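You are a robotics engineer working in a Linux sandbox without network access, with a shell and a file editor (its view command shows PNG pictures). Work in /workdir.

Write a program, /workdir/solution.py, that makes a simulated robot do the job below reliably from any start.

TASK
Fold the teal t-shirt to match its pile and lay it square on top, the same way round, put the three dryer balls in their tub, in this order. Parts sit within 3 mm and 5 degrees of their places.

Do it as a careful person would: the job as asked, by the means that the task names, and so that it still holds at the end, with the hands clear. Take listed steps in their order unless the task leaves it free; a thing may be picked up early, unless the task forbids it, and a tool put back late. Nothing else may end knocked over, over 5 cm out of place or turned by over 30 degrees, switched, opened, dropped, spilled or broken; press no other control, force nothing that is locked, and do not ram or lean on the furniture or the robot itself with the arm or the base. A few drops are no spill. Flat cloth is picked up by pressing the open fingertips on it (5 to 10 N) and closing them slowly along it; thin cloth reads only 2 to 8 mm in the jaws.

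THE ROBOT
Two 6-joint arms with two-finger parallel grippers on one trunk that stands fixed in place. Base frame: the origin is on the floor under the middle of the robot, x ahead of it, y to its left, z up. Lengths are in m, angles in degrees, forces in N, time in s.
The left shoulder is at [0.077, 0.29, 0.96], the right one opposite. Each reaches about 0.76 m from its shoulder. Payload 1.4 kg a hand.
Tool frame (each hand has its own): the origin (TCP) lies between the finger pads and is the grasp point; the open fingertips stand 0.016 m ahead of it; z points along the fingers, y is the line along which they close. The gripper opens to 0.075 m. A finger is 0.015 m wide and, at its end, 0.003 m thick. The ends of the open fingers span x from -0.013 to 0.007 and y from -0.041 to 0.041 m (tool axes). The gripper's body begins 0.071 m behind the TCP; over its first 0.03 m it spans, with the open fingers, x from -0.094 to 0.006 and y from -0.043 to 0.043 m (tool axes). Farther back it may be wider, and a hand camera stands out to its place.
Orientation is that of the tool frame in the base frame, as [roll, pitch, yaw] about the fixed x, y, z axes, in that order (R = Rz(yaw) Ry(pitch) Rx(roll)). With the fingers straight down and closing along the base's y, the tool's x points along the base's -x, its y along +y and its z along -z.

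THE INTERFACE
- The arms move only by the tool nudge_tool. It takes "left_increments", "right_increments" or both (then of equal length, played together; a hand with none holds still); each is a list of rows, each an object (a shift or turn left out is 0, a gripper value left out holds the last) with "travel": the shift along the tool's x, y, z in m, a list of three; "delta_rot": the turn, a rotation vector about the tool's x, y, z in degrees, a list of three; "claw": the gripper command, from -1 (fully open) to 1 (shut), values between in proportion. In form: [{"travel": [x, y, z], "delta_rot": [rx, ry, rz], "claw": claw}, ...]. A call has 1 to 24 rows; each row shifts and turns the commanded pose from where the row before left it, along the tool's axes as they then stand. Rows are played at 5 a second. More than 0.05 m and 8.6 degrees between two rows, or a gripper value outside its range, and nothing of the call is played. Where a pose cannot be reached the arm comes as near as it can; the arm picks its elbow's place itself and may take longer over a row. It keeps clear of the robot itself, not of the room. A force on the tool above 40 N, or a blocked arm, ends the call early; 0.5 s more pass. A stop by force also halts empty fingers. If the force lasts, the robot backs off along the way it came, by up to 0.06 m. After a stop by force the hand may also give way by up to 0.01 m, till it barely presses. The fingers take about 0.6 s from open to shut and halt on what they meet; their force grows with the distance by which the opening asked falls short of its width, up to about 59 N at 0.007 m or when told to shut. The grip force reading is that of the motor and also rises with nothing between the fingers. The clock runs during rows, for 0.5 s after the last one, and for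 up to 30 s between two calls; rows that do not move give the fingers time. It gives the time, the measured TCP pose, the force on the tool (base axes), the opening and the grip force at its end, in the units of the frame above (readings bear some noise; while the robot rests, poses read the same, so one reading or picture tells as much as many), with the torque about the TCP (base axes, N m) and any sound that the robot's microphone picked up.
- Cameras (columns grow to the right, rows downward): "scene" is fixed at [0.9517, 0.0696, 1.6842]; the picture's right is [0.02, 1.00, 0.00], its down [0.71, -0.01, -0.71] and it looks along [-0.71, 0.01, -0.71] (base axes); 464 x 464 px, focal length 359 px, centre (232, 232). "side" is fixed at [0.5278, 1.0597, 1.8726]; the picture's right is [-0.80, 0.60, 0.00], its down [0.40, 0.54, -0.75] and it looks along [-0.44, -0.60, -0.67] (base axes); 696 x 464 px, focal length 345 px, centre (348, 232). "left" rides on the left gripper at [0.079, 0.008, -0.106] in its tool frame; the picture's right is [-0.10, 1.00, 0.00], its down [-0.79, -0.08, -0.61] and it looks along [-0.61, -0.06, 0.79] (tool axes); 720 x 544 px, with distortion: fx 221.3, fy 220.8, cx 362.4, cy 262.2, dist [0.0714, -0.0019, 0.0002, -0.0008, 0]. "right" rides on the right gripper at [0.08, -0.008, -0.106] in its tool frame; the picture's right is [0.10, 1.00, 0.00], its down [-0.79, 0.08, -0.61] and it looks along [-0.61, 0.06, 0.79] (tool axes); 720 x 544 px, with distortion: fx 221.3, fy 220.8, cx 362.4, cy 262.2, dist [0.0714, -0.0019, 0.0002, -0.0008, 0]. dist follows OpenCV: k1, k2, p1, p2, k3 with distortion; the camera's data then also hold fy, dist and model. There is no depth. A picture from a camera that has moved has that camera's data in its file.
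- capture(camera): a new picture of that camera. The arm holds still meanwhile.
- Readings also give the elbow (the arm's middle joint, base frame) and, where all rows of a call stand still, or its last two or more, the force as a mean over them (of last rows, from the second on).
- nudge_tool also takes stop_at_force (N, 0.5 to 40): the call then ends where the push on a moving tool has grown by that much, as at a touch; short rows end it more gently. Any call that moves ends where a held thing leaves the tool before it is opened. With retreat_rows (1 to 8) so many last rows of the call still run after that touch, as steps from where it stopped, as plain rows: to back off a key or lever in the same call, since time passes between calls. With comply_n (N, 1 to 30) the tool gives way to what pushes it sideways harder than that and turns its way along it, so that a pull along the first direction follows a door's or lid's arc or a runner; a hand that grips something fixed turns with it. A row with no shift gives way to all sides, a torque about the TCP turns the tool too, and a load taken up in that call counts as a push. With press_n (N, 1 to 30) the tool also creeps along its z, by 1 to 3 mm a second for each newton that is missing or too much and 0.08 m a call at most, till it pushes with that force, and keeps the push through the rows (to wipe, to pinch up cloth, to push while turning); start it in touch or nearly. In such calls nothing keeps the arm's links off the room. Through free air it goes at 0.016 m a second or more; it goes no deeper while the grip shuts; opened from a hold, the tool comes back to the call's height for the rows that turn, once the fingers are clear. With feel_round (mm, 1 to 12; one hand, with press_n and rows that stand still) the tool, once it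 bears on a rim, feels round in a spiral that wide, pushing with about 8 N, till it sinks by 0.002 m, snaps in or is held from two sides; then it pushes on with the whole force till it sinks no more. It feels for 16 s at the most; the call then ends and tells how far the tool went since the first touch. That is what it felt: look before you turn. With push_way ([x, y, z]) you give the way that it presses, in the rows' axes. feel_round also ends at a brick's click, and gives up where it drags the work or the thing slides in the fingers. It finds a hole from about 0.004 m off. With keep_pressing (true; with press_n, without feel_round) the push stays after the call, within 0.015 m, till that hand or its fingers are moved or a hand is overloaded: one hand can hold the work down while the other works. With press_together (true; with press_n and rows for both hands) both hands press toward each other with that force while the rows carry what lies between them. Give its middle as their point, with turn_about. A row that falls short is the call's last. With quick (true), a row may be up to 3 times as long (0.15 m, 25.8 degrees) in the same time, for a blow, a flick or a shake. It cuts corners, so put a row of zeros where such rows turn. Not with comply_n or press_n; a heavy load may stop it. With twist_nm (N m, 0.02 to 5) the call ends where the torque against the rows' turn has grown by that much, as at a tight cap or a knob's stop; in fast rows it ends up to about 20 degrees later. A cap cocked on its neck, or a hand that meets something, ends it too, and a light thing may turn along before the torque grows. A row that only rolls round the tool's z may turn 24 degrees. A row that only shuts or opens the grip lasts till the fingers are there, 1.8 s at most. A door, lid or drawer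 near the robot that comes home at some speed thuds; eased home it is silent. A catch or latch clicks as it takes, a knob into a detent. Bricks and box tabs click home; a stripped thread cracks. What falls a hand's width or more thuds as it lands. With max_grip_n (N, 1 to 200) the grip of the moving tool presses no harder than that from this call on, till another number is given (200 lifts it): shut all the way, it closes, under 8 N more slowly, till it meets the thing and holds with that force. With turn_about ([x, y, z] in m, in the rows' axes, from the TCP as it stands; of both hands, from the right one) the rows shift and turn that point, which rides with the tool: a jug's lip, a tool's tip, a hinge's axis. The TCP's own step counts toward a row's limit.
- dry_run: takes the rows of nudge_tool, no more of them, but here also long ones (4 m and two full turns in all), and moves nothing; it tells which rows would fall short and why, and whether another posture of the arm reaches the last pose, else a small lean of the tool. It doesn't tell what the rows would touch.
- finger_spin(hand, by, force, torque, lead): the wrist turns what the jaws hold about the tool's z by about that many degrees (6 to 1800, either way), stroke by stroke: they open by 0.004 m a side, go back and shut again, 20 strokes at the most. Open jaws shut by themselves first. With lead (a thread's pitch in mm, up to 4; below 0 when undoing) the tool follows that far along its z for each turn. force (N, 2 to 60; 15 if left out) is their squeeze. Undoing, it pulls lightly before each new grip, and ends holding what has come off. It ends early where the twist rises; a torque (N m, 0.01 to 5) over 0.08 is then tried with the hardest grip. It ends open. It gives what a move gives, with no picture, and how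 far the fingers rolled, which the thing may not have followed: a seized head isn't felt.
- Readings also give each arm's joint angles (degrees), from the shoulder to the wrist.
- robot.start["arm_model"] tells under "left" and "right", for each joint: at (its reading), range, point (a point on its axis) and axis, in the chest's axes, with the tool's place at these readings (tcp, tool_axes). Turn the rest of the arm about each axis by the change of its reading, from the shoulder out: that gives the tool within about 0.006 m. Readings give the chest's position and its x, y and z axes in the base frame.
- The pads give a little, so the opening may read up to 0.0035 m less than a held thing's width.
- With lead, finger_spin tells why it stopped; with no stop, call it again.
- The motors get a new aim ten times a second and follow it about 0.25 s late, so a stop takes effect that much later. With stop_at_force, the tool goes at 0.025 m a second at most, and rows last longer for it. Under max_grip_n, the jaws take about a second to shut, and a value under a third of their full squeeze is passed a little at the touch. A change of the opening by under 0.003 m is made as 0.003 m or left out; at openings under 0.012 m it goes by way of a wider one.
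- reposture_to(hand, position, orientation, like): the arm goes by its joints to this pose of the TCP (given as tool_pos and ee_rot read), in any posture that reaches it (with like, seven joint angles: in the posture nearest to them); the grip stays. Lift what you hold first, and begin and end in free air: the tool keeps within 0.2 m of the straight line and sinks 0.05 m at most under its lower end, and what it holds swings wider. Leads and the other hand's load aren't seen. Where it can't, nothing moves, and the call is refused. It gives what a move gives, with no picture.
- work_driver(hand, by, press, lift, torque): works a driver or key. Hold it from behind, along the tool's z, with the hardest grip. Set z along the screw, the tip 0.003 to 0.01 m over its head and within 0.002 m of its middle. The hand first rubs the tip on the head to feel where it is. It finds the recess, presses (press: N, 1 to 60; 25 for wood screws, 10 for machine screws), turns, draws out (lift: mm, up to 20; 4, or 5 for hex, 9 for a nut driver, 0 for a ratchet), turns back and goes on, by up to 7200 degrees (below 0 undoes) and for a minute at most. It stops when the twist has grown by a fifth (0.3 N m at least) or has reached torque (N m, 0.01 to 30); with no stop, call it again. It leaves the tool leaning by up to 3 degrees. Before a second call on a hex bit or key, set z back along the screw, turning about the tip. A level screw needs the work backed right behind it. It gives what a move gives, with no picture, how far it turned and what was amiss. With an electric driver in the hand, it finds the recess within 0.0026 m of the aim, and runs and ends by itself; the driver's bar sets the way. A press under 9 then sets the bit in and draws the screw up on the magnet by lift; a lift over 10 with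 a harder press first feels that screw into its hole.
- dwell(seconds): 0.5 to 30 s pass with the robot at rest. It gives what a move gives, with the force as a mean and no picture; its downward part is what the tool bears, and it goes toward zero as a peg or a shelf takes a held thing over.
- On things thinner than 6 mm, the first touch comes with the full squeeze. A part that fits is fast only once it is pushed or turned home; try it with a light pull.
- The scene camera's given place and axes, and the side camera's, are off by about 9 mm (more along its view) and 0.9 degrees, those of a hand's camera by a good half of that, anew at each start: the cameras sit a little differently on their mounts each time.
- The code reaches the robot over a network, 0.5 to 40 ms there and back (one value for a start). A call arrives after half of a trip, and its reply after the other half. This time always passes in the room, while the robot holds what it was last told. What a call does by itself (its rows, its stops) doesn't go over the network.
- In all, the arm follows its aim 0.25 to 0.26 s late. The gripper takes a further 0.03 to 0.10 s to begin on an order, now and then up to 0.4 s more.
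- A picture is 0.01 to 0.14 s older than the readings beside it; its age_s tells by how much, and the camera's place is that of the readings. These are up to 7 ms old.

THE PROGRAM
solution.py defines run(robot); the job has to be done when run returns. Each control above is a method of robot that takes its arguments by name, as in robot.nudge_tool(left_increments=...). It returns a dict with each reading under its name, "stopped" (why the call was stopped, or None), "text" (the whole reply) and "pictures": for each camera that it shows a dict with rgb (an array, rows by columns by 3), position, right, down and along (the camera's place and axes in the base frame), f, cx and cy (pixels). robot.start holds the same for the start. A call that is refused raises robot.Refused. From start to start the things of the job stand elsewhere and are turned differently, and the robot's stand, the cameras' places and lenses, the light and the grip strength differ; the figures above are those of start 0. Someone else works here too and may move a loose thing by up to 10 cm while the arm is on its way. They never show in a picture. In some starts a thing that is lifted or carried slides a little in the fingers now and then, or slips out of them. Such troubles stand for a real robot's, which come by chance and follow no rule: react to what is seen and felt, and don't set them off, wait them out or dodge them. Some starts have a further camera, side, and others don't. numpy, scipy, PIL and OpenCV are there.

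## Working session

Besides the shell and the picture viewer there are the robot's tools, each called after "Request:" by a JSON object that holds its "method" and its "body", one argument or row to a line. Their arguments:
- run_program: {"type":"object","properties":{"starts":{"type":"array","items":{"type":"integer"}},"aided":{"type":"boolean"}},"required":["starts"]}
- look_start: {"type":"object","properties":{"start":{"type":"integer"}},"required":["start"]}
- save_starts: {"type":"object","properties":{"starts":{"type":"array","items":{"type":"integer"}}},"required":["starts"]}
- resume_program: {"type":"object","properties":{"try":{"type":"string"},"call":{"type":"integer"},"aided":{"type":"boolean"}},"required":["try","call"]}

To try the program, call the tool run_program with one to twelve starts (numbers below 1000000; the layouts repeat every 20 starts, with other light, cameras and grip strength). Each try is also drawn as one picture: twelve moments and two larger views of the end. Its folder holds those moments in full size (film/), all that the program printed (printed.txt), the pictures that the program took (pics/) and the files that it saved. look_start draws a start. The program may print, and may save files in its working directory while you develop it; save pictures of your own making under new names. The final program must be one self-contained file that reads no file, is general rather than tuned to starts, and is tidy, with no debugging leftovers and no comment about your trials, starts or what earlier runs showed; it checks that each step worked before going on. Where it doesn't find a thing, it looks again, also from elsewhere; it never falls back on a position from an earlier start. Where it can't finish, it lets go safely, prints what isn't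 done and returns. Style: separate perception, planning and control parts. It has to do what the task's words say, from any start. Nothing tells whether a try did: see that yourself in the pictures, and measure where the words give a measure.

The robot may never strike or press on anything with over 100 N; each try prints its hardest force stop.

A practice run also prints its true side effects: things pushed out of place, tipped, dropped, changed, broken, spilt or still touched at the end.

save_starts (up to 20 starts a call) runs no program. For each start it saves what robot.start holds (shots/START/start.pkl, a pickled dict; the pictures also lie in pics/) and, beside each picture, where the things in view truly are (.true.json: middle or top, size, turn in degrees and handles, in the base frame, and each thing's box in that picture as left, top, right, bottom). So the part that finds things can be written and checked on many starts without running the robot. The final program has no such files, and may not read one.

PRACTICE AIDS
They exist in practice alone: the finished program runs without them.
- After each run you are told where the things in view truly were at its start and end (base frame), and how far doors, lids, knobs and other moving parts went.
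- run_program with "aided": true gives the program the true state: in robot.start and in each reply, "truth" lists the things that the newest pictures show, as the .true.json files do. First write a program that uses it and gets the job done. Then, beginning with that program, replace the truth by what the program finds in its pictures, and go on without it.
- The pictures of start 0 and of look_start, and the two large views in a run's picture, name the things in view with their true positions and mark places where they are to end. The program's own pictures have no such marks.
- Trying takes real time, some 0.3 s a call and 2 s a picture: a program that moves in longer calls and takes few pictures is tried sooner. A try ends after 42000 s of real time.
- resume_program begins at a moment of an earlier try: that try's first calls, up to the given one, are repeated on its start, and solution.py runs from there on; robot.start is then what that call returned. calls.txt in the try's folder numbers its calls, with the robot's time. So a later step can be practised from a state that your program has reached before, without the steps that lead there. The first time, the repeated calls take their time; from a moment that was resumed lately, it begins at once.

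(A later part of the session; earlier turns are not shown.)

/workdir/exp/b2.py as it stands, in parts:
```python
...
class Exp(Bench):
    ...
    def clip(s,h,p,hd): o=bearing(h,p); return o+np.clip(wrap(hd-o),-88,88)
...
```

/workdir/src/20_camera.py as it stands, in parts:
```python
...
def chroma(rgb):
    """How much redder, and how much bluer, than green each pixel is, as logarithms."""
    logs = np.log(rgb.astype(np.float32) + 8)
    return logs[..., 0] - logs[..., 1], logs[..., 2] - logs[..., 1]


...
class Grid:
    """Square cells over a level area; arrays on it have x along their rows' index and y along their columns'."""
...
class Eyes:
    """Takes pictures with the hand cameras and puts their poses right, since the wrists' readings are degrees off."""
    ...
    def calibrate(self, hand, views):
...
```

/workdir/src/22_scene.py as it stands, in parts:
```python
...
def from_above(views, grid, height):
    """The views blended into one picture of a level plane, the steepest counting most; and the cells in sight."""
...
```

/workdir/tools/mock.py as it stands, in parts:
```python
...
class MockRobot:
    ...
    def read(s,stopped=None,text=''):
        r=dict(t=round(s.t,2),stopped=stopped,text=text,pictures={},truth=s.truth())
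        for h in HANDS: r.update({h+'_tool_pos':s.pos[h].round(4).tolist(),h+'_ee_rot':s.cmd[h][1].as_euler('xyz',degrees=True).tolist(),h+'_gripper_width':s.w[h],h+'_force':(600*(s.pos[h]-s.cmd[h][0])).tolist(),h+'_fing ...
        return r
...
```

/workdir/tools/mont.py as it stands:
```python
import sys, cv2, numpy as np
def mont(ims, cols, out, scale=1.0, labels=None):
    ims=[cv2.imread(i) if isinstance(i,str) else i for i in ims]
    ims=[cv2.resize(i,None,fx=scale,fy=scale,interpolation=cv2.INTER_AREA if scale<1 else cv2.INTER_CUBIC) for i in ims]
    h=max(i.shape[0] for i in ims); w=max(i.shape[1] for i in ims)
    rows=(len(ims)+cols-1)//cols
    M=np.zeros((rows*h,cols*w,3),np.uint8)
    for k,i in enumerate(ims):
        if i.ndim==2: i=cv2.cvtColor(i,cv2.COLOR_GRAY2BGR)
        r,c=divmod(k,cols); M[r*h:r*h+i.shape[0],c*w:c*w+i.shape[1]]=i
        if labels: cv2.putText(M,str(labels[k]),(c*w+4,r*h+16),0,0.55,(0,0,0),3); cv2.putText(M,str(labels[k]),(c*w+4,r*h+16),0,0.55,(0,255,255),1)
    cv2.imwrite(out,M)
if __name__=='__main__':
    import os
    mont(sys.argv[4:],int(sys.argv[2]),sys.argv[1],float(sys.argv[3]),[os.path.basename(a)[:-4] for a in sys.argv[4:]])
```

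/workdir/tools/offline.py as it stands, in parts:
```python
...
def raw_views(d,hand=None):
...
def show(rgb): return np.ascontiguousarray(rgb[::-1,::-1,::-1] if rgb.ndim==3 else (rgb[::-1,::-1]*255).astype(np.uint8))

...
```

View /workdir/view/a.png

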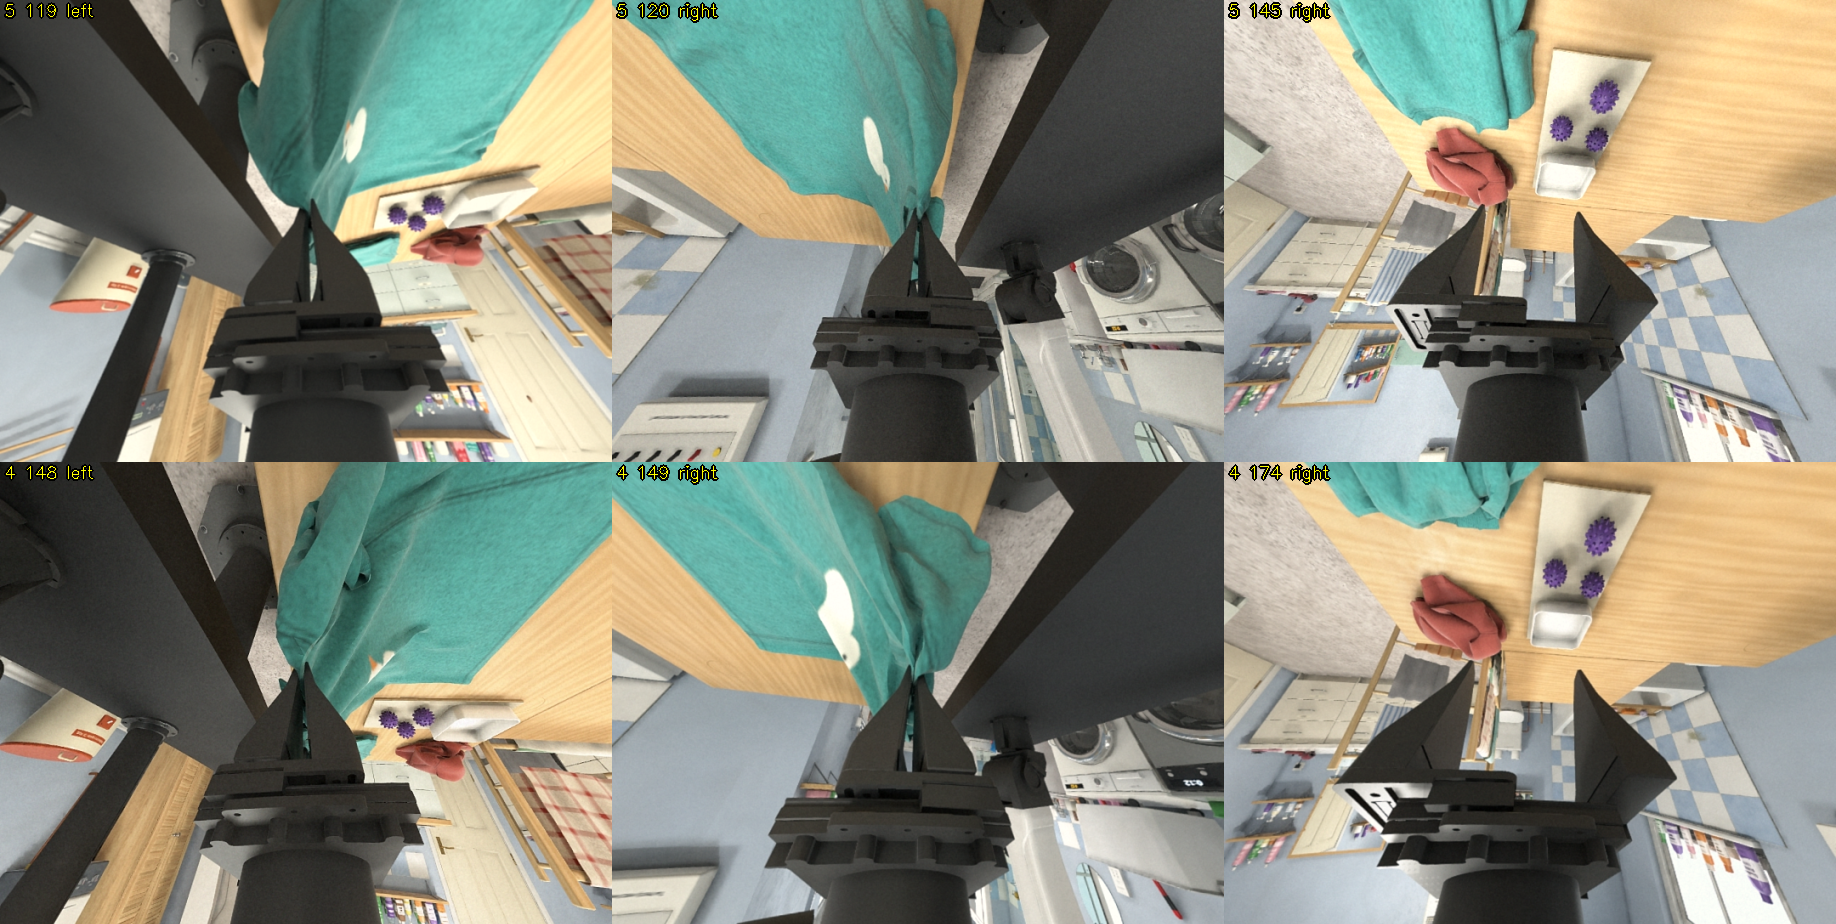

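View /workdir/runs/008_start5/film.png

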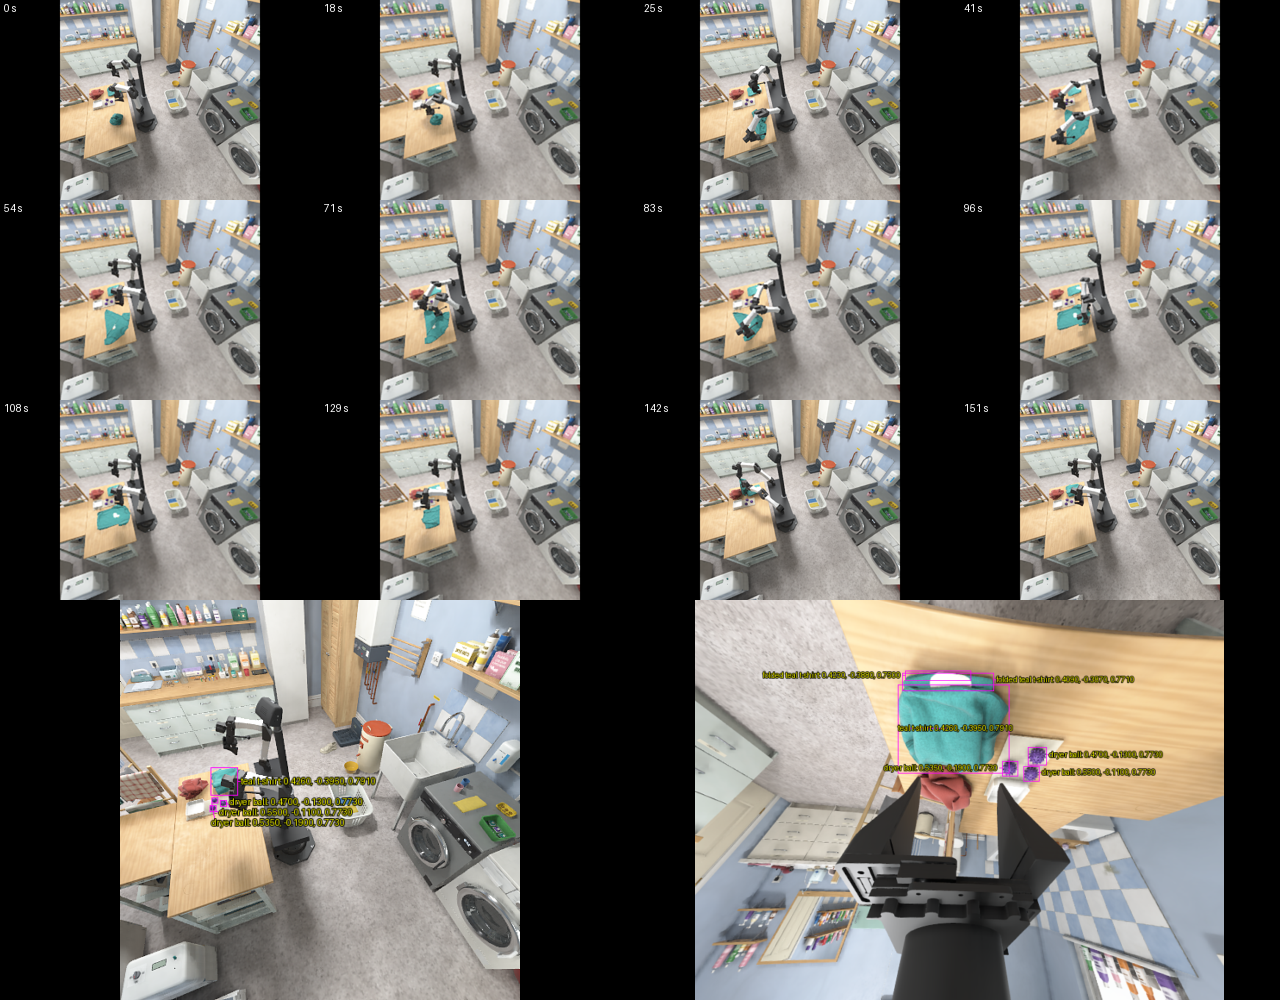

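```bash
cd /workdir
cat > /tmp/t8.py <<'E'
exec(open('/workdir/tools/offline.py').read())
ims=[]
for s in range(12):
    d=f'/workdir/runs/008_start{s}'; V=[v for v in raw_views(d,'right')][:2]; e=Eyes(None,None); e.calibrate('right',V)
    g=Grid((0.38,-0.32),(0.82,0.02),0.001); rgb=from_above(V[:1],g,0.789)[0]; r,b=chroma(cv2.GaussianBlur(rgb,(0,0),1.5))
    ims.append(np.hstack([show(rgb),cv2.cvtColor(np.clip((b[::-1,::-1]+0.35)*600,0,255).astype(np.uint8),cv2.COLOR_GRAY2BGR)]))
mont(ims,4,'view/a.png',0.65)
ims=[]
for s,ns in((2,(73,88)),(10,(135,)),(6,(65,))):
    for v in raw_views(f'/workdir/runs/008_start{s}','right'):
        if min(abs(v.n-n) for n in ns)<=1: ims.append(v.rgb[:,:,::-1].copy())
mont(ims,2,'view/b.png',0.7)
E
python /tmp/t8.py; grep -h closer runs/008_start*/notes.txt | sed 's/.*\] \[//; s/\]//' | awk '{d=sqrt($1*$1+$2*$2); print int(d/4)*4}' | sort -n | uniq -c; grep -h -A2 "closer" runs/008_start2/notes.txt | sed -n 14,34p | cut -c1-150
```

```text
     21 0
     45 4
     27 8
     18 12
      6 16
      6 20
      4 24
      2 28
      3 32
60 t=57 closer left [0.594 0.556] [ 4. -8.]
61 t=57 closer right [0.236 0.168] [-14.  16.]
62 t=58 pinched []
62 t=58 TROUBLE a hand fell short of its aim
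--
72 t=67 closer left [0.256 0.242] [-2.  2.]
73 t=67 closer right [ 0.59  -0.008] [10. 10.]
75 t=70 pinched [('right', 0.0, [1.0, 9.0, 17.0]), ('left', 0.0023, [14.0, -3.0, 9.0])]
75 t=70 TROUBLE the right hand holds no cloth
--
87 t=80 closer left [0.268 0.262] [-4. -4.]
88 t=80 closer right [ 0.596 -0.01 ] [10. 10.]
90 t=83 pinched [('right', 0.0, [2.0, 7.0, 18.0]), ('left', 0.0023, [9.0, -0.0, 9.0])]
90 t=83 TROUBLE the right hand holds no cloth
--
114 t=102 closer left [0.29  0.362] [-2.  0.]
115 t=102 closer right [0.246 0.234] [-14.  18.]
117 t=106 pinched [('right', 0.0029, [10.0, 9.0, 25.0]), ('left', 0.0029, [18.0, 10.0, 9.0])]
120 t=107 apex 0.100 [[54, 0, 76], [37, 24, 79], [52, 56, 76], [27, 19, 82], [30, 41, 80]] 0.59 0.852
--
128 t=115 closer left [0.276 0.358] [-2. -4.]
```

View /workdir/view/a.png

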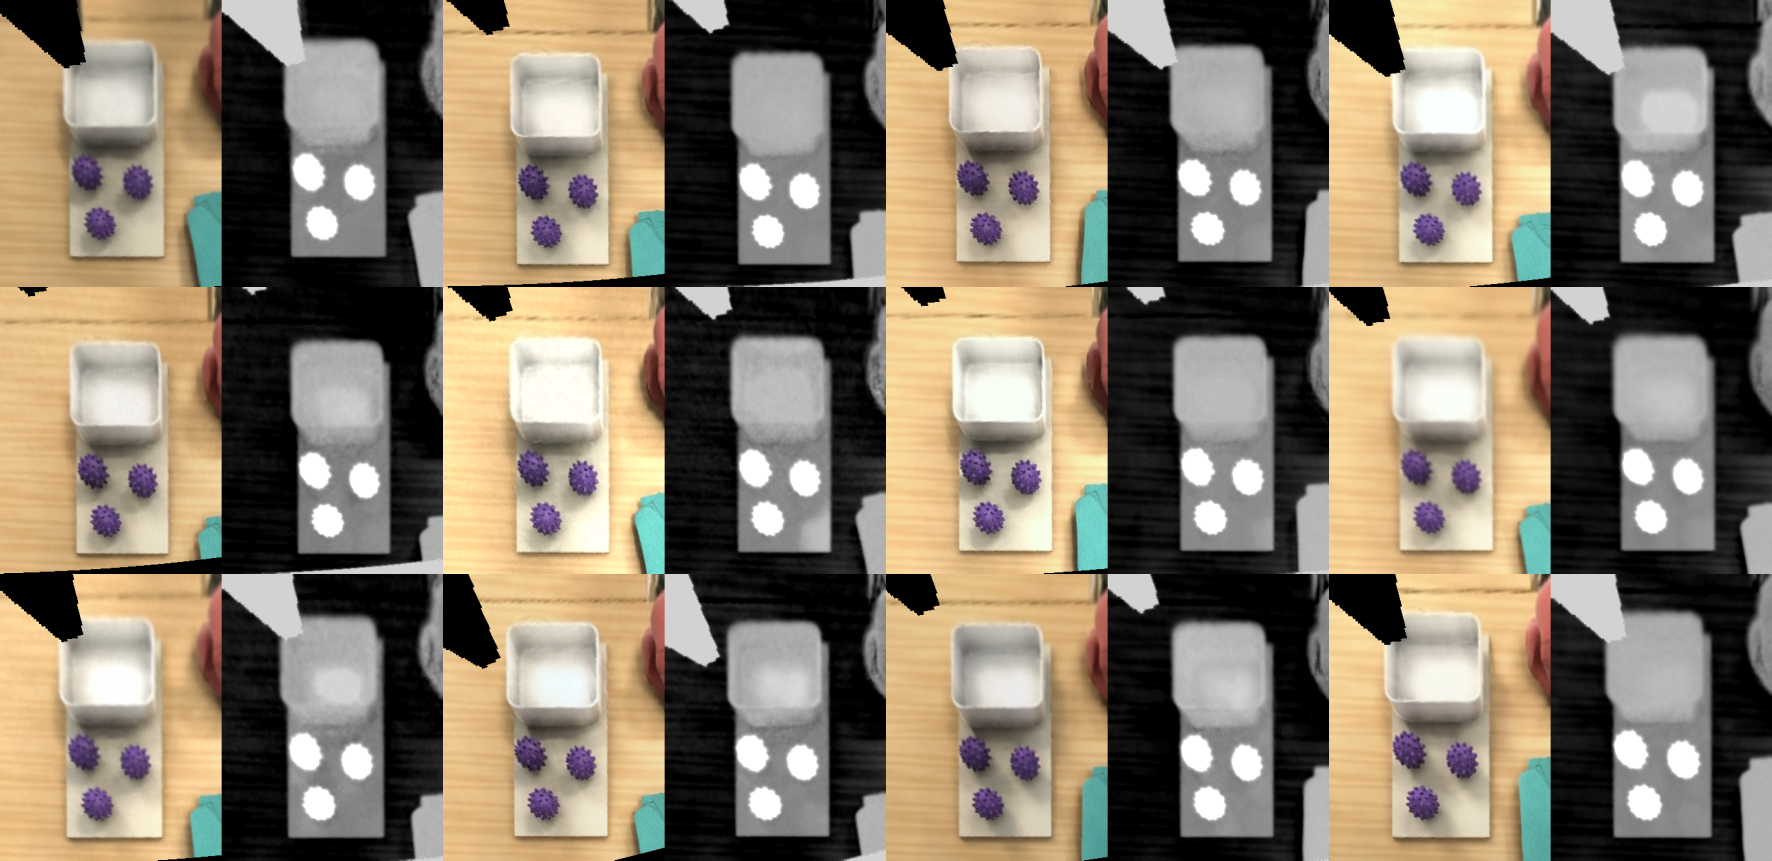

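View /workdir/view/b.png

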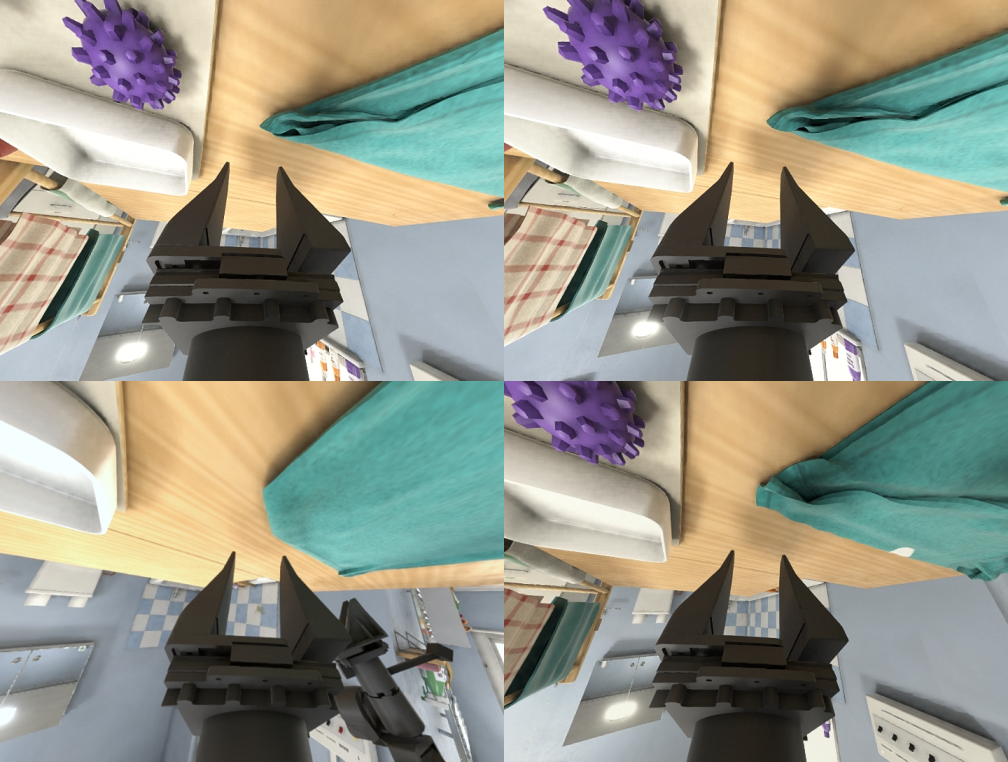

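```bash
cd /workdir; wc -l src/*.py exp/*.py tools/*.py; cat src/10_geometry.py src/20_camera.py
```

```text
    54 src/10_geometry.py
   203 src/20_camera.py
   181 src/22_scene.py
   121 src/24_shirt.py
   129 src/30_motion.py
    79 src/32_plans.py
    92 src/40_control.py
   193 src/50_handling.py
   142 exp/b2.py
    51 exp/p1.py
     7 tools/build.py
    14 tools/cam.py
    87 tools/dev.py
    23 tools/harness.py
    27 tools/manh_test.py
    13 tools/manh_test2.py
    33 tools/manh_test3.py
   171 tools/mock.py
    14 tools/mockrun.py
    15 tools/mont.py
    37 tools/offline.py
    13 tools/t_scene.py
    22 tools/tops.py
    53 tools/truepose.py
    24 tools/viewsearch.py
  1798 total
"""Fold the teal t-shirt, lay it on its pile, then put the three dryer balls in their tub."""
from dataclasses import dataclass

import cv2
import numpy as np
from scipy import ndimage
from scipy.optimize import least_squares
from scipy.spatial.transform import Rotation, Slerp

HANDS = ("left", "right")
OTHER = {"left": "right", "right": "left"}


class Trouble(Exception):
    """A step did not come off."""


# ======================================================================================
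# Geometry
# ======================================================================================

def unit(vector):
    vector = np.asarray(vector, float)
    return vector / max(np.linalg.norm(vector), 1e-9)


def distance(a, b):
    return float(np.linalg.norm(np.subtract(a, b)))


def heading_of(vector):
    return float(np.degrees(np.arctan2(vector[1], vector[0])))


def way_of(heading):
    return np.array([np.cos(np.radians(heading)), np.sin(np.radians(heading))])


def left_of(way):
    return np.array([-way[1], way[0]])


def wrap(angle, period=360.0):
    return (angle + period / 2) % period - period / 2


def at(place, height):
    return np.array([place[0], place[1], height], float)


def attitude(heading=0.0, lean=0.0, roll=0.0):
    """Fingers down, leant out toward the heading, then rolled. Unrolled jaws close across the heading."""
    angles = np.stack(np.broadcast_arrays(heading, np.negative(lean), roll), -1)
    return Rotation.from_euler("ZYZ", angles, degrees=True) * Rotation.from_euler("y", 180, degrees=True)


# ======================================================================================
# Perception: the hand cameras and the view from above
# ======================================================================================

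WOOD_RED, WOOD_BLUE = 0.19, -0.33


class View:
    """A hand camera's picture, and the camera's pose."""

    def __init__(self, picture, tcp, turn, opening):
        self.rgb = balanced(np.asarray(picture["rgb"]))
        self.lens = np.array([[picture["f"], 0, picture["cx"]], [0, picture.get("fy", picture["f"]), picture["cy"]], [0, 0, 1]])
        self.dist = np.array(picture.get("dist", np.zeros(5)), float)
        self.axes = np.array([picture["right"], picture["down"], picture["along"]], float)
        self.position = np.array(picture["position"], float)
        self.tcp, self.turn, self.opening = tcp, turn, opening

    def pixels(self, points):
        local = (np.asarray(points, float) - self.position) @ self.axes.T
        flat = local[..., :2] / np.maximum(local[..., 2:], 1e-3)
        square = np.minimum((flat ** 2).sum(-1, keepdims=True), 9.0)
        return flat * (1 + self.dist[0] * square + self.dist[1] * square ** 2) * self.lens.diagonal()[:2] + self.lens[:2, 2]

    def rays(self, pixels):
        flat = cv2.undistortPointsIter(np.asarray(pixels, float).reshape(-1, 1, 2), self.lens, self.dist, None, None,
                                       (cv2.TERM_CRITERIA_COUNT, 25, 0)).reshape(-1, 2)
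        rays = np.column_stack([flat, np.ones(len(flat))]) @ self.axes
        return rays / np.linalg.norm(rays, axis=1, keepdims=True)

    def fingertips(self, shift=0.0):
        tips = np.array([[0.005, side * (self.opening / 2 + 0.0015), 0.014] for side in (-1, 1)])
        return self.pixels(self.tcp + self.turn.apply(tips - shift))

    def hand_mask(self):
        """The part of the picture that the camera's own hand covers."""
        mask = np.zeros(self.rgb.shape[:2], np.uint8)
        width = 80 + 1000 * self.opening
        for tip, side in zip(self.fingertips(), (-1, 1)):
            finger = np.array([(-7, -5), (7, -7), (width, 115), (width, 320), (-24, 320), (-22, 110)]) * (side, 1)
            cv2.fillPoly(mask, [np.round(tip + finger).astype(np.int32)], 1)
        mask[340:, 225:535] = 1
        return mask > 0

    def sample(self, points):
        """Colours at a grid of points, and which of them this view really shows."""
        pixels = (self.pixels(points) - 0.5).astype(np.float32)
        return (cv2.remap(self.rgb, pixels, None, cv2.INTER_LINEAR, borderMode=cv2.BORDER_REPLICATE),
                cv2.remap((~self.hand_mask()).astype(np.uint8), pixels, None, cv2.INTER_NEAREST) > 0)

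    def correct(self, mount_error, tilt):
        """Shift the camera on its mount, and turn the whole hand about its fingers."""
        self.position = self.tcp + tilt.apply(self.position + self.turn.apply(mount_error) - self.tcp)
        self.axes, self.turn = tilt.apply(self.axes), tilt * self.turn


def find_mount_error(views):
    """How far the camera sits off its given place on the hand, from where the open fingertips show."""
    view = views[0]
    brightest = np.max([v.rgb.max(-1) for v in views], axis=0).astype(float)
    found = []
    for column, row in view.fingertips().astype(int):
        window = brightest[row - 22:row + 23, column - 22:column + 23]
        finger = np.argwhere(window < (window.min() + np.median(window[:6])) / 2)
        top = finger[:, 0].min()
        found.append([column - 21.5 + finger[finger[:, 0] <= top + 1, 1].mean(), row - 22 + top])

    def misfit(shift):
        return np.r_[(view.fingertips(shift) - found).ravel(), shift / 0.004]

    shift = least_squares(misfit, np.zeros(3), x_scale=0.001).x
    return shift if np.linalg.norm(shift) < 0.016 else np.zeros(3)


def find_tilt(view, guess, doubt):
    """The turn that makes the straight edges in the picture upright, or level and square to the robot."""
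    segments = cv2.createLineSegmentDetector().detect(cv2.cvtColor(view.rgb, cv2.COLOR_RGB2GRAY))[0]
    if segments is None:
        return guess
    segments = segments.reshape(-1, 2, 2) + 0.5
    lengths = np.linalg.norm(segments[:, 0] - segments[:, 1], axis=1)
    columns, rows = np.clip(segments.mean(1), 0, np.array(view.rgb.shape[1::-1]) - 1).astype(int).T
    keep = (lengths > 14) & ~view.hand_mask()[rows, columns]
    if keep.sum() < 10:
        return guess
    segments, lengths = segments[keep], lengths[keep]
    normals = np.cross(view.rays(segments[:, 0]), view.rays(segments[:, 1]))
    normals /= np.linalg.norm(normals, axis=1, keepdims=True)
    offsets = np.stack(np.meshgrid(*[np.radians(np.linspace(-doubt, doubt, 13))] * 3), -1).reshape(-1, 3)
    trials = Rotation.from_rotvec(offsets) * guess
    misses = np.abs(trials.as_matrix() @ normals.T).min(1)
    tilt = trials[(np.exp(-0.5 * (misses / 0.02) ** 2) @ lengths).argmax()]
    noise = 0.004 + 0.18 / lengths
    stiffness = (3 / np.radians(doubt)) ** 2
    for width in (3, 2, 1.5, 1, 1, 1, 1):
        turned = tilt.apply(normals)
        along = np.eye(3)[np.abs(turned).argmin(1)]
        miss, slope = (turned * along).sum(1), np.cross(turned, along)
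        weighted = slope.T / noise ** 2 / (1 + (miss / (width * noise)) ** 2) ** 2
        pull = weighted @ miss + stiffness * (tilt * guess.inv()).as_rotvec()
        tilt = Rotation.from_rotvec(-np.linalg.solve(weighted @ slope + stiffness * np.eye(3), pull)) * tilt
    return tilt


def chroma(rgb):
    """How much redder, and how much bluer, than green each pixel is, as logarithms."""
    logs = np.log(rgb.astype(np.float32) + 8)
    return logs[..., 0] - logs[..., 1], logs[..., 2] - logs[..., 1]


def balanced(rgb):
    """The picture with its red and blue scaled so that the wooden top has the same tint under any colour cast."""
    few = rgb[::4, ::4]
    red, blue = chroma(few)
    wood = (red > 0) & (red < 0.4) & (blue < -0.18) & (blue > -0.6) & (few[..., 1] > 90) & (few[..., 0] < 248)
    if wood.mean() < 0.02:
        return np.ascontiguousarray(rgb)
    gains = np.exp([WOOD_RED - np.median(red[wood]), 0, WOOD_BLUE - np.median(blue[wood])])
    return np.clip(rgb * gains, 0, 255).astype(np.uint8)


def is_teal(rgb):
    red, blue = chroma(rgb)
    return (red < -0.17) & (blue > -0.35) & (blue < 0.12) & (rgb[..., 1] > 30)


def is_wood(rgb):
    red, blue = chroma(rgb)
    return (red > -0.1) & (red < 0.4) & (blue < WOOD_BLUE + 0.1) & (blue > -0.6) & (rgb[..., 1] > 70)


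def is_purple(rgb):
    red, blue = chroma(rgb)
    return (blue > 0.22) & (red > 0.05)


def is_white(rgb):
    red, blue = chroma(rgb)
    return (np.abs(red) < 0.17) & (np.abs(blue) < 0.16) & (rgb[..., 1] > 110)


class Grid:
    """Square cells over a level area; arrays on it have x along their rows' index and y along their columns'."""

    def __init__(self, low, high, step=0.002):
        self.low, self.step = np.array(low, float), step
        self.shape = tuple(np.round((np.array(high) - self.low) / step).astype(int) + 1)

    def points(self, height):
        places = self.place(np.moveaxis(np.indices(self.shape), 0, -1))
        return np.dstack([places, np.full(self.shape, height)])

    def place(self, cells):
        return self.low + np.asarray(cells) * self.step

    def cell(self, places):
        return np.round((np.asarray(places)[..., :2] - self.low) / self.step).astype(int)

    def value(self, array, places):
        cells = np.clip(self.cell(places), 0, np.array(self.shape) - 1)
        return array[cells[..., 0], cells[..., 1]]

    def disc(self, radius):
        return cv2.getStructuringElement(cv2.MORPH_ELLIPSE, (2 * round(radius / self.step) + 1,) * 2)

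    def paint(self, corners):
        mask = np.zeros(self.shape, np.uint8)
        cv2.fillPoly(mask, [np.round((np.asarray(corners) - self.low)[:, ::-1] / self.step * 8).astype(np.int32)], 1, shift=3)
        return mask > 0


class Eyes:
    """Takes pictures with the hand cameras and puts their poses right, since the wrists' readings are degrees off."""

    def __init__(self, robot, arms):
        self.robot, self.arms = robot, arms
        self.mount_error = {hand: np.zeros(3) for hand in HANDS}
        self.usual_tilt = {}

    def shoot(self, hand):
        picture = self.robot.capture(camera=hand)["pictures"][hand]
        return View(picture, self.arms.place(hand), self.arms.turn(hand), self.arms.opening(hand))

    def calibrate(self, hand, views):
        self.mount_error[hand] = find_mount_error(views)
        tilts = []
        for view in views:
            tilt = find_tilt(view, Rotation.identity(), 8.0)
            tilts.append(self.arm_swing(hand, view).inv().apply(tilt.as_rotvec()))
            view.correct(self.mount_error[hand], tilt)
        self.usual_tilt[hand] = np.median(tilts, axis=0)

    def look(self, hand):
        view = self.shoot(hand)
        guess = Rotation.from_rotvec(self.arm_swing(hand, view).apply(self.usual_tilt[hand]))
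        view.correct(self.mount_error[hand], find_tilt(view, guess, 4.0))
        return view

    @staticmethod
    def arm_swing(hand, view):
        return Rotation.from_euler("z", bearing(hand, view.tcp + view.turn.apply(WRIST_IN_TOOL)), degrees=True)
```

```bash
cd /workdir; cat src/22_scene.py src/24_shirt.py
```

```text
# ======================================================================================
# Perception: the table and the things on it
# ======================================================================================

WORK_AREA = Grid((0.12, -0.7), (0.9, 0.7))
BALL_RADIUS = 0.0245


@dataclass
class Box:
    """A level rectangle: its middle, the way of its length, length, width and height above the floor."""
    middle: np.ndarray
    way: np.ndarray
    length: float
    width: float
    height: float

    def place(self, along, across):
        return self.middle + along * self.way + across * left_of(self.way)

    def local(self, places):
        return (np.asarray(places)[..., :2] - self.middle) @ np.column_stack([self.way, left_of(self.way)])

    def corners(self, margin=0.0):
        return np.array([self.place(a * (self.length / 2 + margin), b * (self.width / 2 + margin))
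                         for a, b in ((-1, -1), (-1, 1), (1, 1), (1, -1))])


@dataclass
class Table:
    """The top's height, its near and left edges, and where its free part ends on the right."""
    height: float
    near: float
    left: float
    right: float


@dataclass
class Cloth:
    """A teal thing from above: the cells that it covers, those of its white print, and the cells in sight."""
    grid: Grid
    mask: np.ndarray
    printed: np.ndarray
    seen: np.ndarray

    @property
    def places(self):
        return places_of(self.grid, self.mask)

    @property
    def area(self):
        return self.mask.sum() * self.grid.step ** 2

    @property
    def rim(self):
        contours = cv2.findContours(self.mask.astype(np.uint8), cv2.RETR_EXTERNAL, cv2.CHAIN_APPROX_NONE)[0]
        return self.grid.place(max(contours, key=len)[:, 0, ::-1])


def blobs(grid, mask, least_area):
    """The connected parts of a mask, largest first."""
    _, labels, stats, _ = cv2.connectedComponentsWithStats(mask.astype(np.uint8))
    order = 1 + np.argsort(-stats[1:, cv2.CC_STAT_AREA])
    return [labels == index for index in order if stats[index, cv2.CC_STAT_AREA] * grid.step ** 2 > least_area]


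def morph(grid, mask, operation, radius):
    return cv2.morphologyEx(mask.astype(np.uint8), operation, grid.disc(radius)) > 0


def places_of(grid, mask):
    return grid.place(np.argwhere(mask))


def hull_of(grid, mask):
    return grid.paint(cv2.convexHull(places_of(grid, mask).astype(np.float32))[:, 0])


def from_above(views, grid, height):
    """The views blended into one picture of a level plane, the steepest counting most; and the cells in sight."""
    points = grid.points(height)
    total, weights = np.zeros(points.shape), np.zeros(grid.shape)
    for view in views:
        rgb, shown = view.sample(points)
        steepness = (view.position[2] - height) / np.linalg.norm(points - view.position, axis=-1)
        weight = steepness ** 12 * np.minimum(ndimage.distance_transform_edt(shown) * grid.step, 0.03)
        total += rgb * weight[..., None]
        weights += weight
    return (total / np.maximum(weights, 1e-30)[..., None]).astype(np.uint8), weights > 0


def find_height(views, grid, heights, test):
    """The height at which the views agree best about what passes a colour test."""
    def discord(height):
        samples = [view.sample(grid.points(height)) for view in views]
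        shown = np.sum([shown for _, shown in samples], axis=0)
        passed = np.sum([test(rgb) & shown for rgb, shown in samples], axis=0)
        return (passed * (shown - passed)).sum() / max((passed * (shown - 1)).sum(), 1) if (passed > 1).any() else 1.0

    return float(min(heights, key=discord))


def box_around(places, toward, height, trim=0.015):
    """The rectangle that places fill, its length about along toward; small bumps on its sides are left out."""
    best = None
    for heading in heading_of(toward) + np.arange(-45.0, 45.0, 1.0):
        axes = np.column_stack([way_of(heading), left_of(way_of(heading))])
        low, high = np.quantile(places[::3] @ axes, [trim, 1 - trim], axis=0)
        if best is None or np.prod(high - low) < np.prod(best[2]):
            best = axes @ (low + high) / 2, axes[:, 0], high - low
    return Box(best[0], best[1], *(best[2] / (1 - 2 * trim)), height)


def find_table_height(views):
    coarse = Grid((0.15, -0.7), (0.9, 0.7), 0.006)
    height = find_height(views, coarse, np.arange(0.6, 0.9, 0.02), is_wood)
    return find_height(views, coarse, height + np.arange(-0.02, 0.021, 0.004), is_wood)


def find_table(views, height):
    """The table's free part, which ends on the right at the board with the balls; None if it is not in sight."""
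    grid = WORK_AREA
    rgb, seen = from_above(views, grid, height)
    bare = seen & (is_wood(rgb) | is_teal(rgb))
    parts = blobs(grid, morph(grid, morph(grid, bare, cv2.MORPH_CLOSE, 0.004), cv2.MORPH_OPEN, 0.006), 0.2)
    if not parts:
        return None
    top = parts[0]
    near = grid.low[0] + grid.step * np.quantile(top.argmax(0)[top.any(0)], 0.2)
    rows = top[grid.cell([near + 0.1, 0])[0]:grid.cell([near + 0.5, 0])[0]]
    left = grid.low[1] + grid.step * np.median(rows.shape[1] - 1 - rows[:, ::-1].argmax(1))
    things = blobs(grid, morph(grid, seen & ~top, cv2.MORPH_OPEN, 0.02), 0.01)
    boards = [thing for thing in things if (thing & is_purple(rgb)).sum() * grid.step ** 2 > BALL_RADIUS ** 2]
    if not boards:
        return None
    return Table(height, near, left, float(np.quantile(places_of(grid, boards[0])[:, 1], 0.99)))


def find_cloths(views, height, grid=WORK_AREA, least_area=0.008):
    """The teal things, largest first."""
    rgb, seen = from_above(views, grid, height)
    dyed = morph(grid, morph(grid, is_teal(rgb) & seen, cv2.MORPH_CLOSE, 0.002), cv2.MORPH_OPEN, 0.002)
    white = morph(grid, is_white(rgb) & seen, cv2.MORPH_OPEN, 0.004)
    patches = blobs(grid, white, 0.00015)
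    printed = np.zeros(grid.shape, bool)
    for patch in patches:
        rim = morph(grid, patch, cv2.MORPH_DILATE, 0.008) & ~morph(grid, patch, cv2.MORPH_DILATE, 0.004) & seen
        if rim.any() and dyed[rim].mean() > 0.4 and patch.sum() * grid.step ** 2 < 0.012:
            printed |= patch
    joined = dyed | morph(grid, dyed | printed, cv2.MORPH_CLOSE, 0.006) & morph(grid, printed, cv2.MORPH_DILATE, 0.008)
    return [Cloth(grid, ndimage.binary_fill_holes(part), printed & part, seen) for part in blobs(grid, joined, least_area)]


def find_pile(views, height):
    """The top of the pile, its length pointing from the printed fold to the collar; None if it is not in sight."""
    best = None
    for cloth in find_cloths(views, height):
        if cloth.printed.any():
            box = box_around(cloth.places, cloth.places.mean(0) - places_of(cloth.grid, cloth.printed).mean(0), height)
            shape = cloth.grid.paint(box.corners())
            fullness = (cloth.mask & shape).sum() / (cloth.mask | shape).sum()
            if fullness > 0.88 and box.middle[1] < 0 and (best is None or fullness > best[0]):
                best = fullness, box


def find_balls(views, height, grid=WORK_AREA):
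    """Middles of the purple balls, taken to lie at this height."""
    rgb, seen = from_above(views, grid, height)
    depth = ndimage.distance_transform_edt(morph(grid, is_purple(rgb) & seen, cv2.MORPH_CLOSE, 0.004)) * grid.step
    depth = cv2.GaussianBlur(depth, (0, 0), 0.003 / grid.step)
    balls = []
    while depth.max() > 0.4 * BALL_RADIUS and len(balls) < 6:
        peak = grid.place(np.unravel_index(depth.argmax(), depth.shape))
        apart = np.linalg.norm(grid.points(height)[..., :2] - peak, axis=-1)
        core = depth * (apart < 0.6 * BALL_RADIUS) > 0.7 * depth.max()
        balls.append(at(places_of(grid, core).mean(0), height))
        depth[apart < 1.5 * BALL_RADIUS] = 0
    return balls


# ======================================================================================
# Perception: how the shirt lies
# ======================================================================================

# Half of a t-shirt's pattern: across from its middle line, and up from its hem.
HEM, ARMPIT, CUFF, SLEEVE_TIP = (0.165, 0.0), (0.165, 0.27), (0.215, 0.25), (0.26, 0.343)
SHOULDER_SEAM, NECK = (0.15, 0.42), (0.07, 0.45)
HALF_PATTERN = np.array([HEM, ARMPIT, CUFF, SLEEVE_TIP, SHOULDER_SEAM, NECK, (0.035, 0.435)])
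PATTERN = np.vstack([HALF_PATTERN, HALF_PATTERN[::-1] * (-1, 1)])
PATTERN_GRID = Grid((-0.4, -0.15), (0.4, 0.6), 0.003)


def signed_depth(grid, mask):
    """How far inside the mask each cell is; below 0 outside."""
    return (ndimage.distance_transform_edt(mask) - ndimage.distance_transform_edt(~mask)) * grid.step


PATTERN_DEPTH = signed_depth(PATTERN_GRID, PATTERN_GRID.paint(PATTERN))


def pattern_depth(points):
    return PATTERN_GRID.value(PATTERN_DEPTH, points)


@dataclass
class Lay:
    """How the shirt was put down: midway between the hands, how far apart they were, and where it trails from them."""
    middle: np.ndarray
    span: float
    trail: np.ndarray

    @property
    def axes(self):
        return np.column_stack([left_of(self.trail), self.trail])


@dataclass
class Spread:
    """The pattern laid over the cloth. If doubled, what was beyond the line between the hands has flopped over it."""
    lay: Lay
    origin: np.ndarray
    heading: float
    shrink: float
    doubled: bool
    overlap: float = 0.0

    @property
    def axes(self):
        return np.column_stack([way_of(self.heading), left_of(way_of(self.heading))])

    def place(self, points):
        local = (np.asarray(points) - self.origin) @ self.axes
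        local[..., 1] = (np.abs(local[..., 1]) if self.doubled else local[..., 1]) * self.shrink
        return self.lay.middle + local @ self.lay.axes.T

    def depth(self, local):
        """How far inside the laid pattern places are that are given in the axes of the lay."""
        ahead = pattern_depth(self.origin + local / (1, self.shrink) @ self.axes.T)
        if not self.doubled:
            return ahead
        behind = pattern_depth(self.origin + local / (1, -self.shrink) @ self.axes.T)
        return np.minimum(np.maximum(ahead, behind), local[..., 1] + 0.008)

    def lies_free(self, point):
        """Whether no other part of the shirt lies on or under this point of the pattern."""
        local = (np.asarray(point) - self.origin) @ self.axes
        held = distance(np.abs(local), (self.lay.span / 2, 0)) < 0.05
        return not self.doubled or held or abs(local[1]) < 0.03 or pattern_depth(self.origin + self.axes @ (local * (1, -1))) < 0.005


def spread_guesses(lay):
    """The ways in which the pattern can be held by two points near its outline that are as far apart as the hands."""
    rim = Cloth(PATTERN_GRID, PATTERN_DEPTH > 0.018, None, None).rim[::4]
    for first in rim:
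        apart = np.linalg.norm(rim - first, axis=1) - min(lay.span, 0.5)
        for second in rim[(apart > -0.025) & (apart < 0.04) & (rim[:, 0] + first[0] >= -0.01)]:
            for doubled in (True, False):
                yield Spread(lay, (first + second) / 2, heading_of(second - first), 0.95, doubled)


def find_spread(cloth, lay, guesses=None):
    """The way of laying the pattern over the cloth that fits its outline best."""
    def rate(spread, local, covered):
        inside = np.clip(0.5 + spread.depth(local) / 0.015, 0, 1)
        weights = np.where(np.abs(local[:, 0]) > lay.span / 2 + 0.04, 0.5, 1.0)
        spread.overlap = (weights @ (inside * covered)) / (weights @ (inside + covered - inside * covered))
        return spread.overlap

    def probes(step):
        local = Grid((-0.36, -0.14), (0.36, 0.52), step).points(0)[..., :2].reshape(-1, 2)
        places = lay.middle + local @ lay.axes.T
        seen = cloth.grid.value(cloth.seen, places)
        return local[seen], cloth.grid.value(cloth.mask, places[seen]).astype(float)

    coarse, fine = probes(0.02), probes(0.008)
    results = []
    for best in sorted(guesses or spread_guesses(lay), key=lambda guess: -rate(guess, *coarse))[:8]:
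        rate(best, *fine)
        for size in (2, 2, 1, 1, 1, 0.5, 0.5):
            for step in np.vstack([np.eye(4), -np.eye(4)]) * size * (0.005, 0.005, 1.5, 0.015):
                trial = Spread(lay, best.origin + step[:2], best.heading + step[2],
                               float(np.clip(best.shrink + step[3], 0.85, 1.02)), best.doubled)
                best = max(best, trial, key=lambda spread: spread.overlap or rate(spread, *fine))
        results.append(best)
    return max(results, key=lambda spread: spread.overlap)


def find_shift(before, after, around, reach=0.024):
    """How far the cloth round a place seems shifted from one sighting to the next, and the share that fits neither way."""
    grid = after.grid
    places = grid.points(0)[..., :2][after.seen]
    close = np.linalg.norm(places - around, axis=1) < 0.065
    places, covered = places[close][::2], after.mask[after.seen][close][::2]
    if len(places) < 200:
        return np.zeros(2), 0.0
    shifts = Grid((-reach, -reach), (reach, reach)).points(0)[..., :2].reshape(-1, 2)
    misfits = np.array([(before.grid.value(before.mask, places - shift) != covered).mean() for shift in shifts])
    best = (misfits + 40 * (shifts ** 2).sum(1)).argmin()
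    return shifts[best], float(misfits[best])
```

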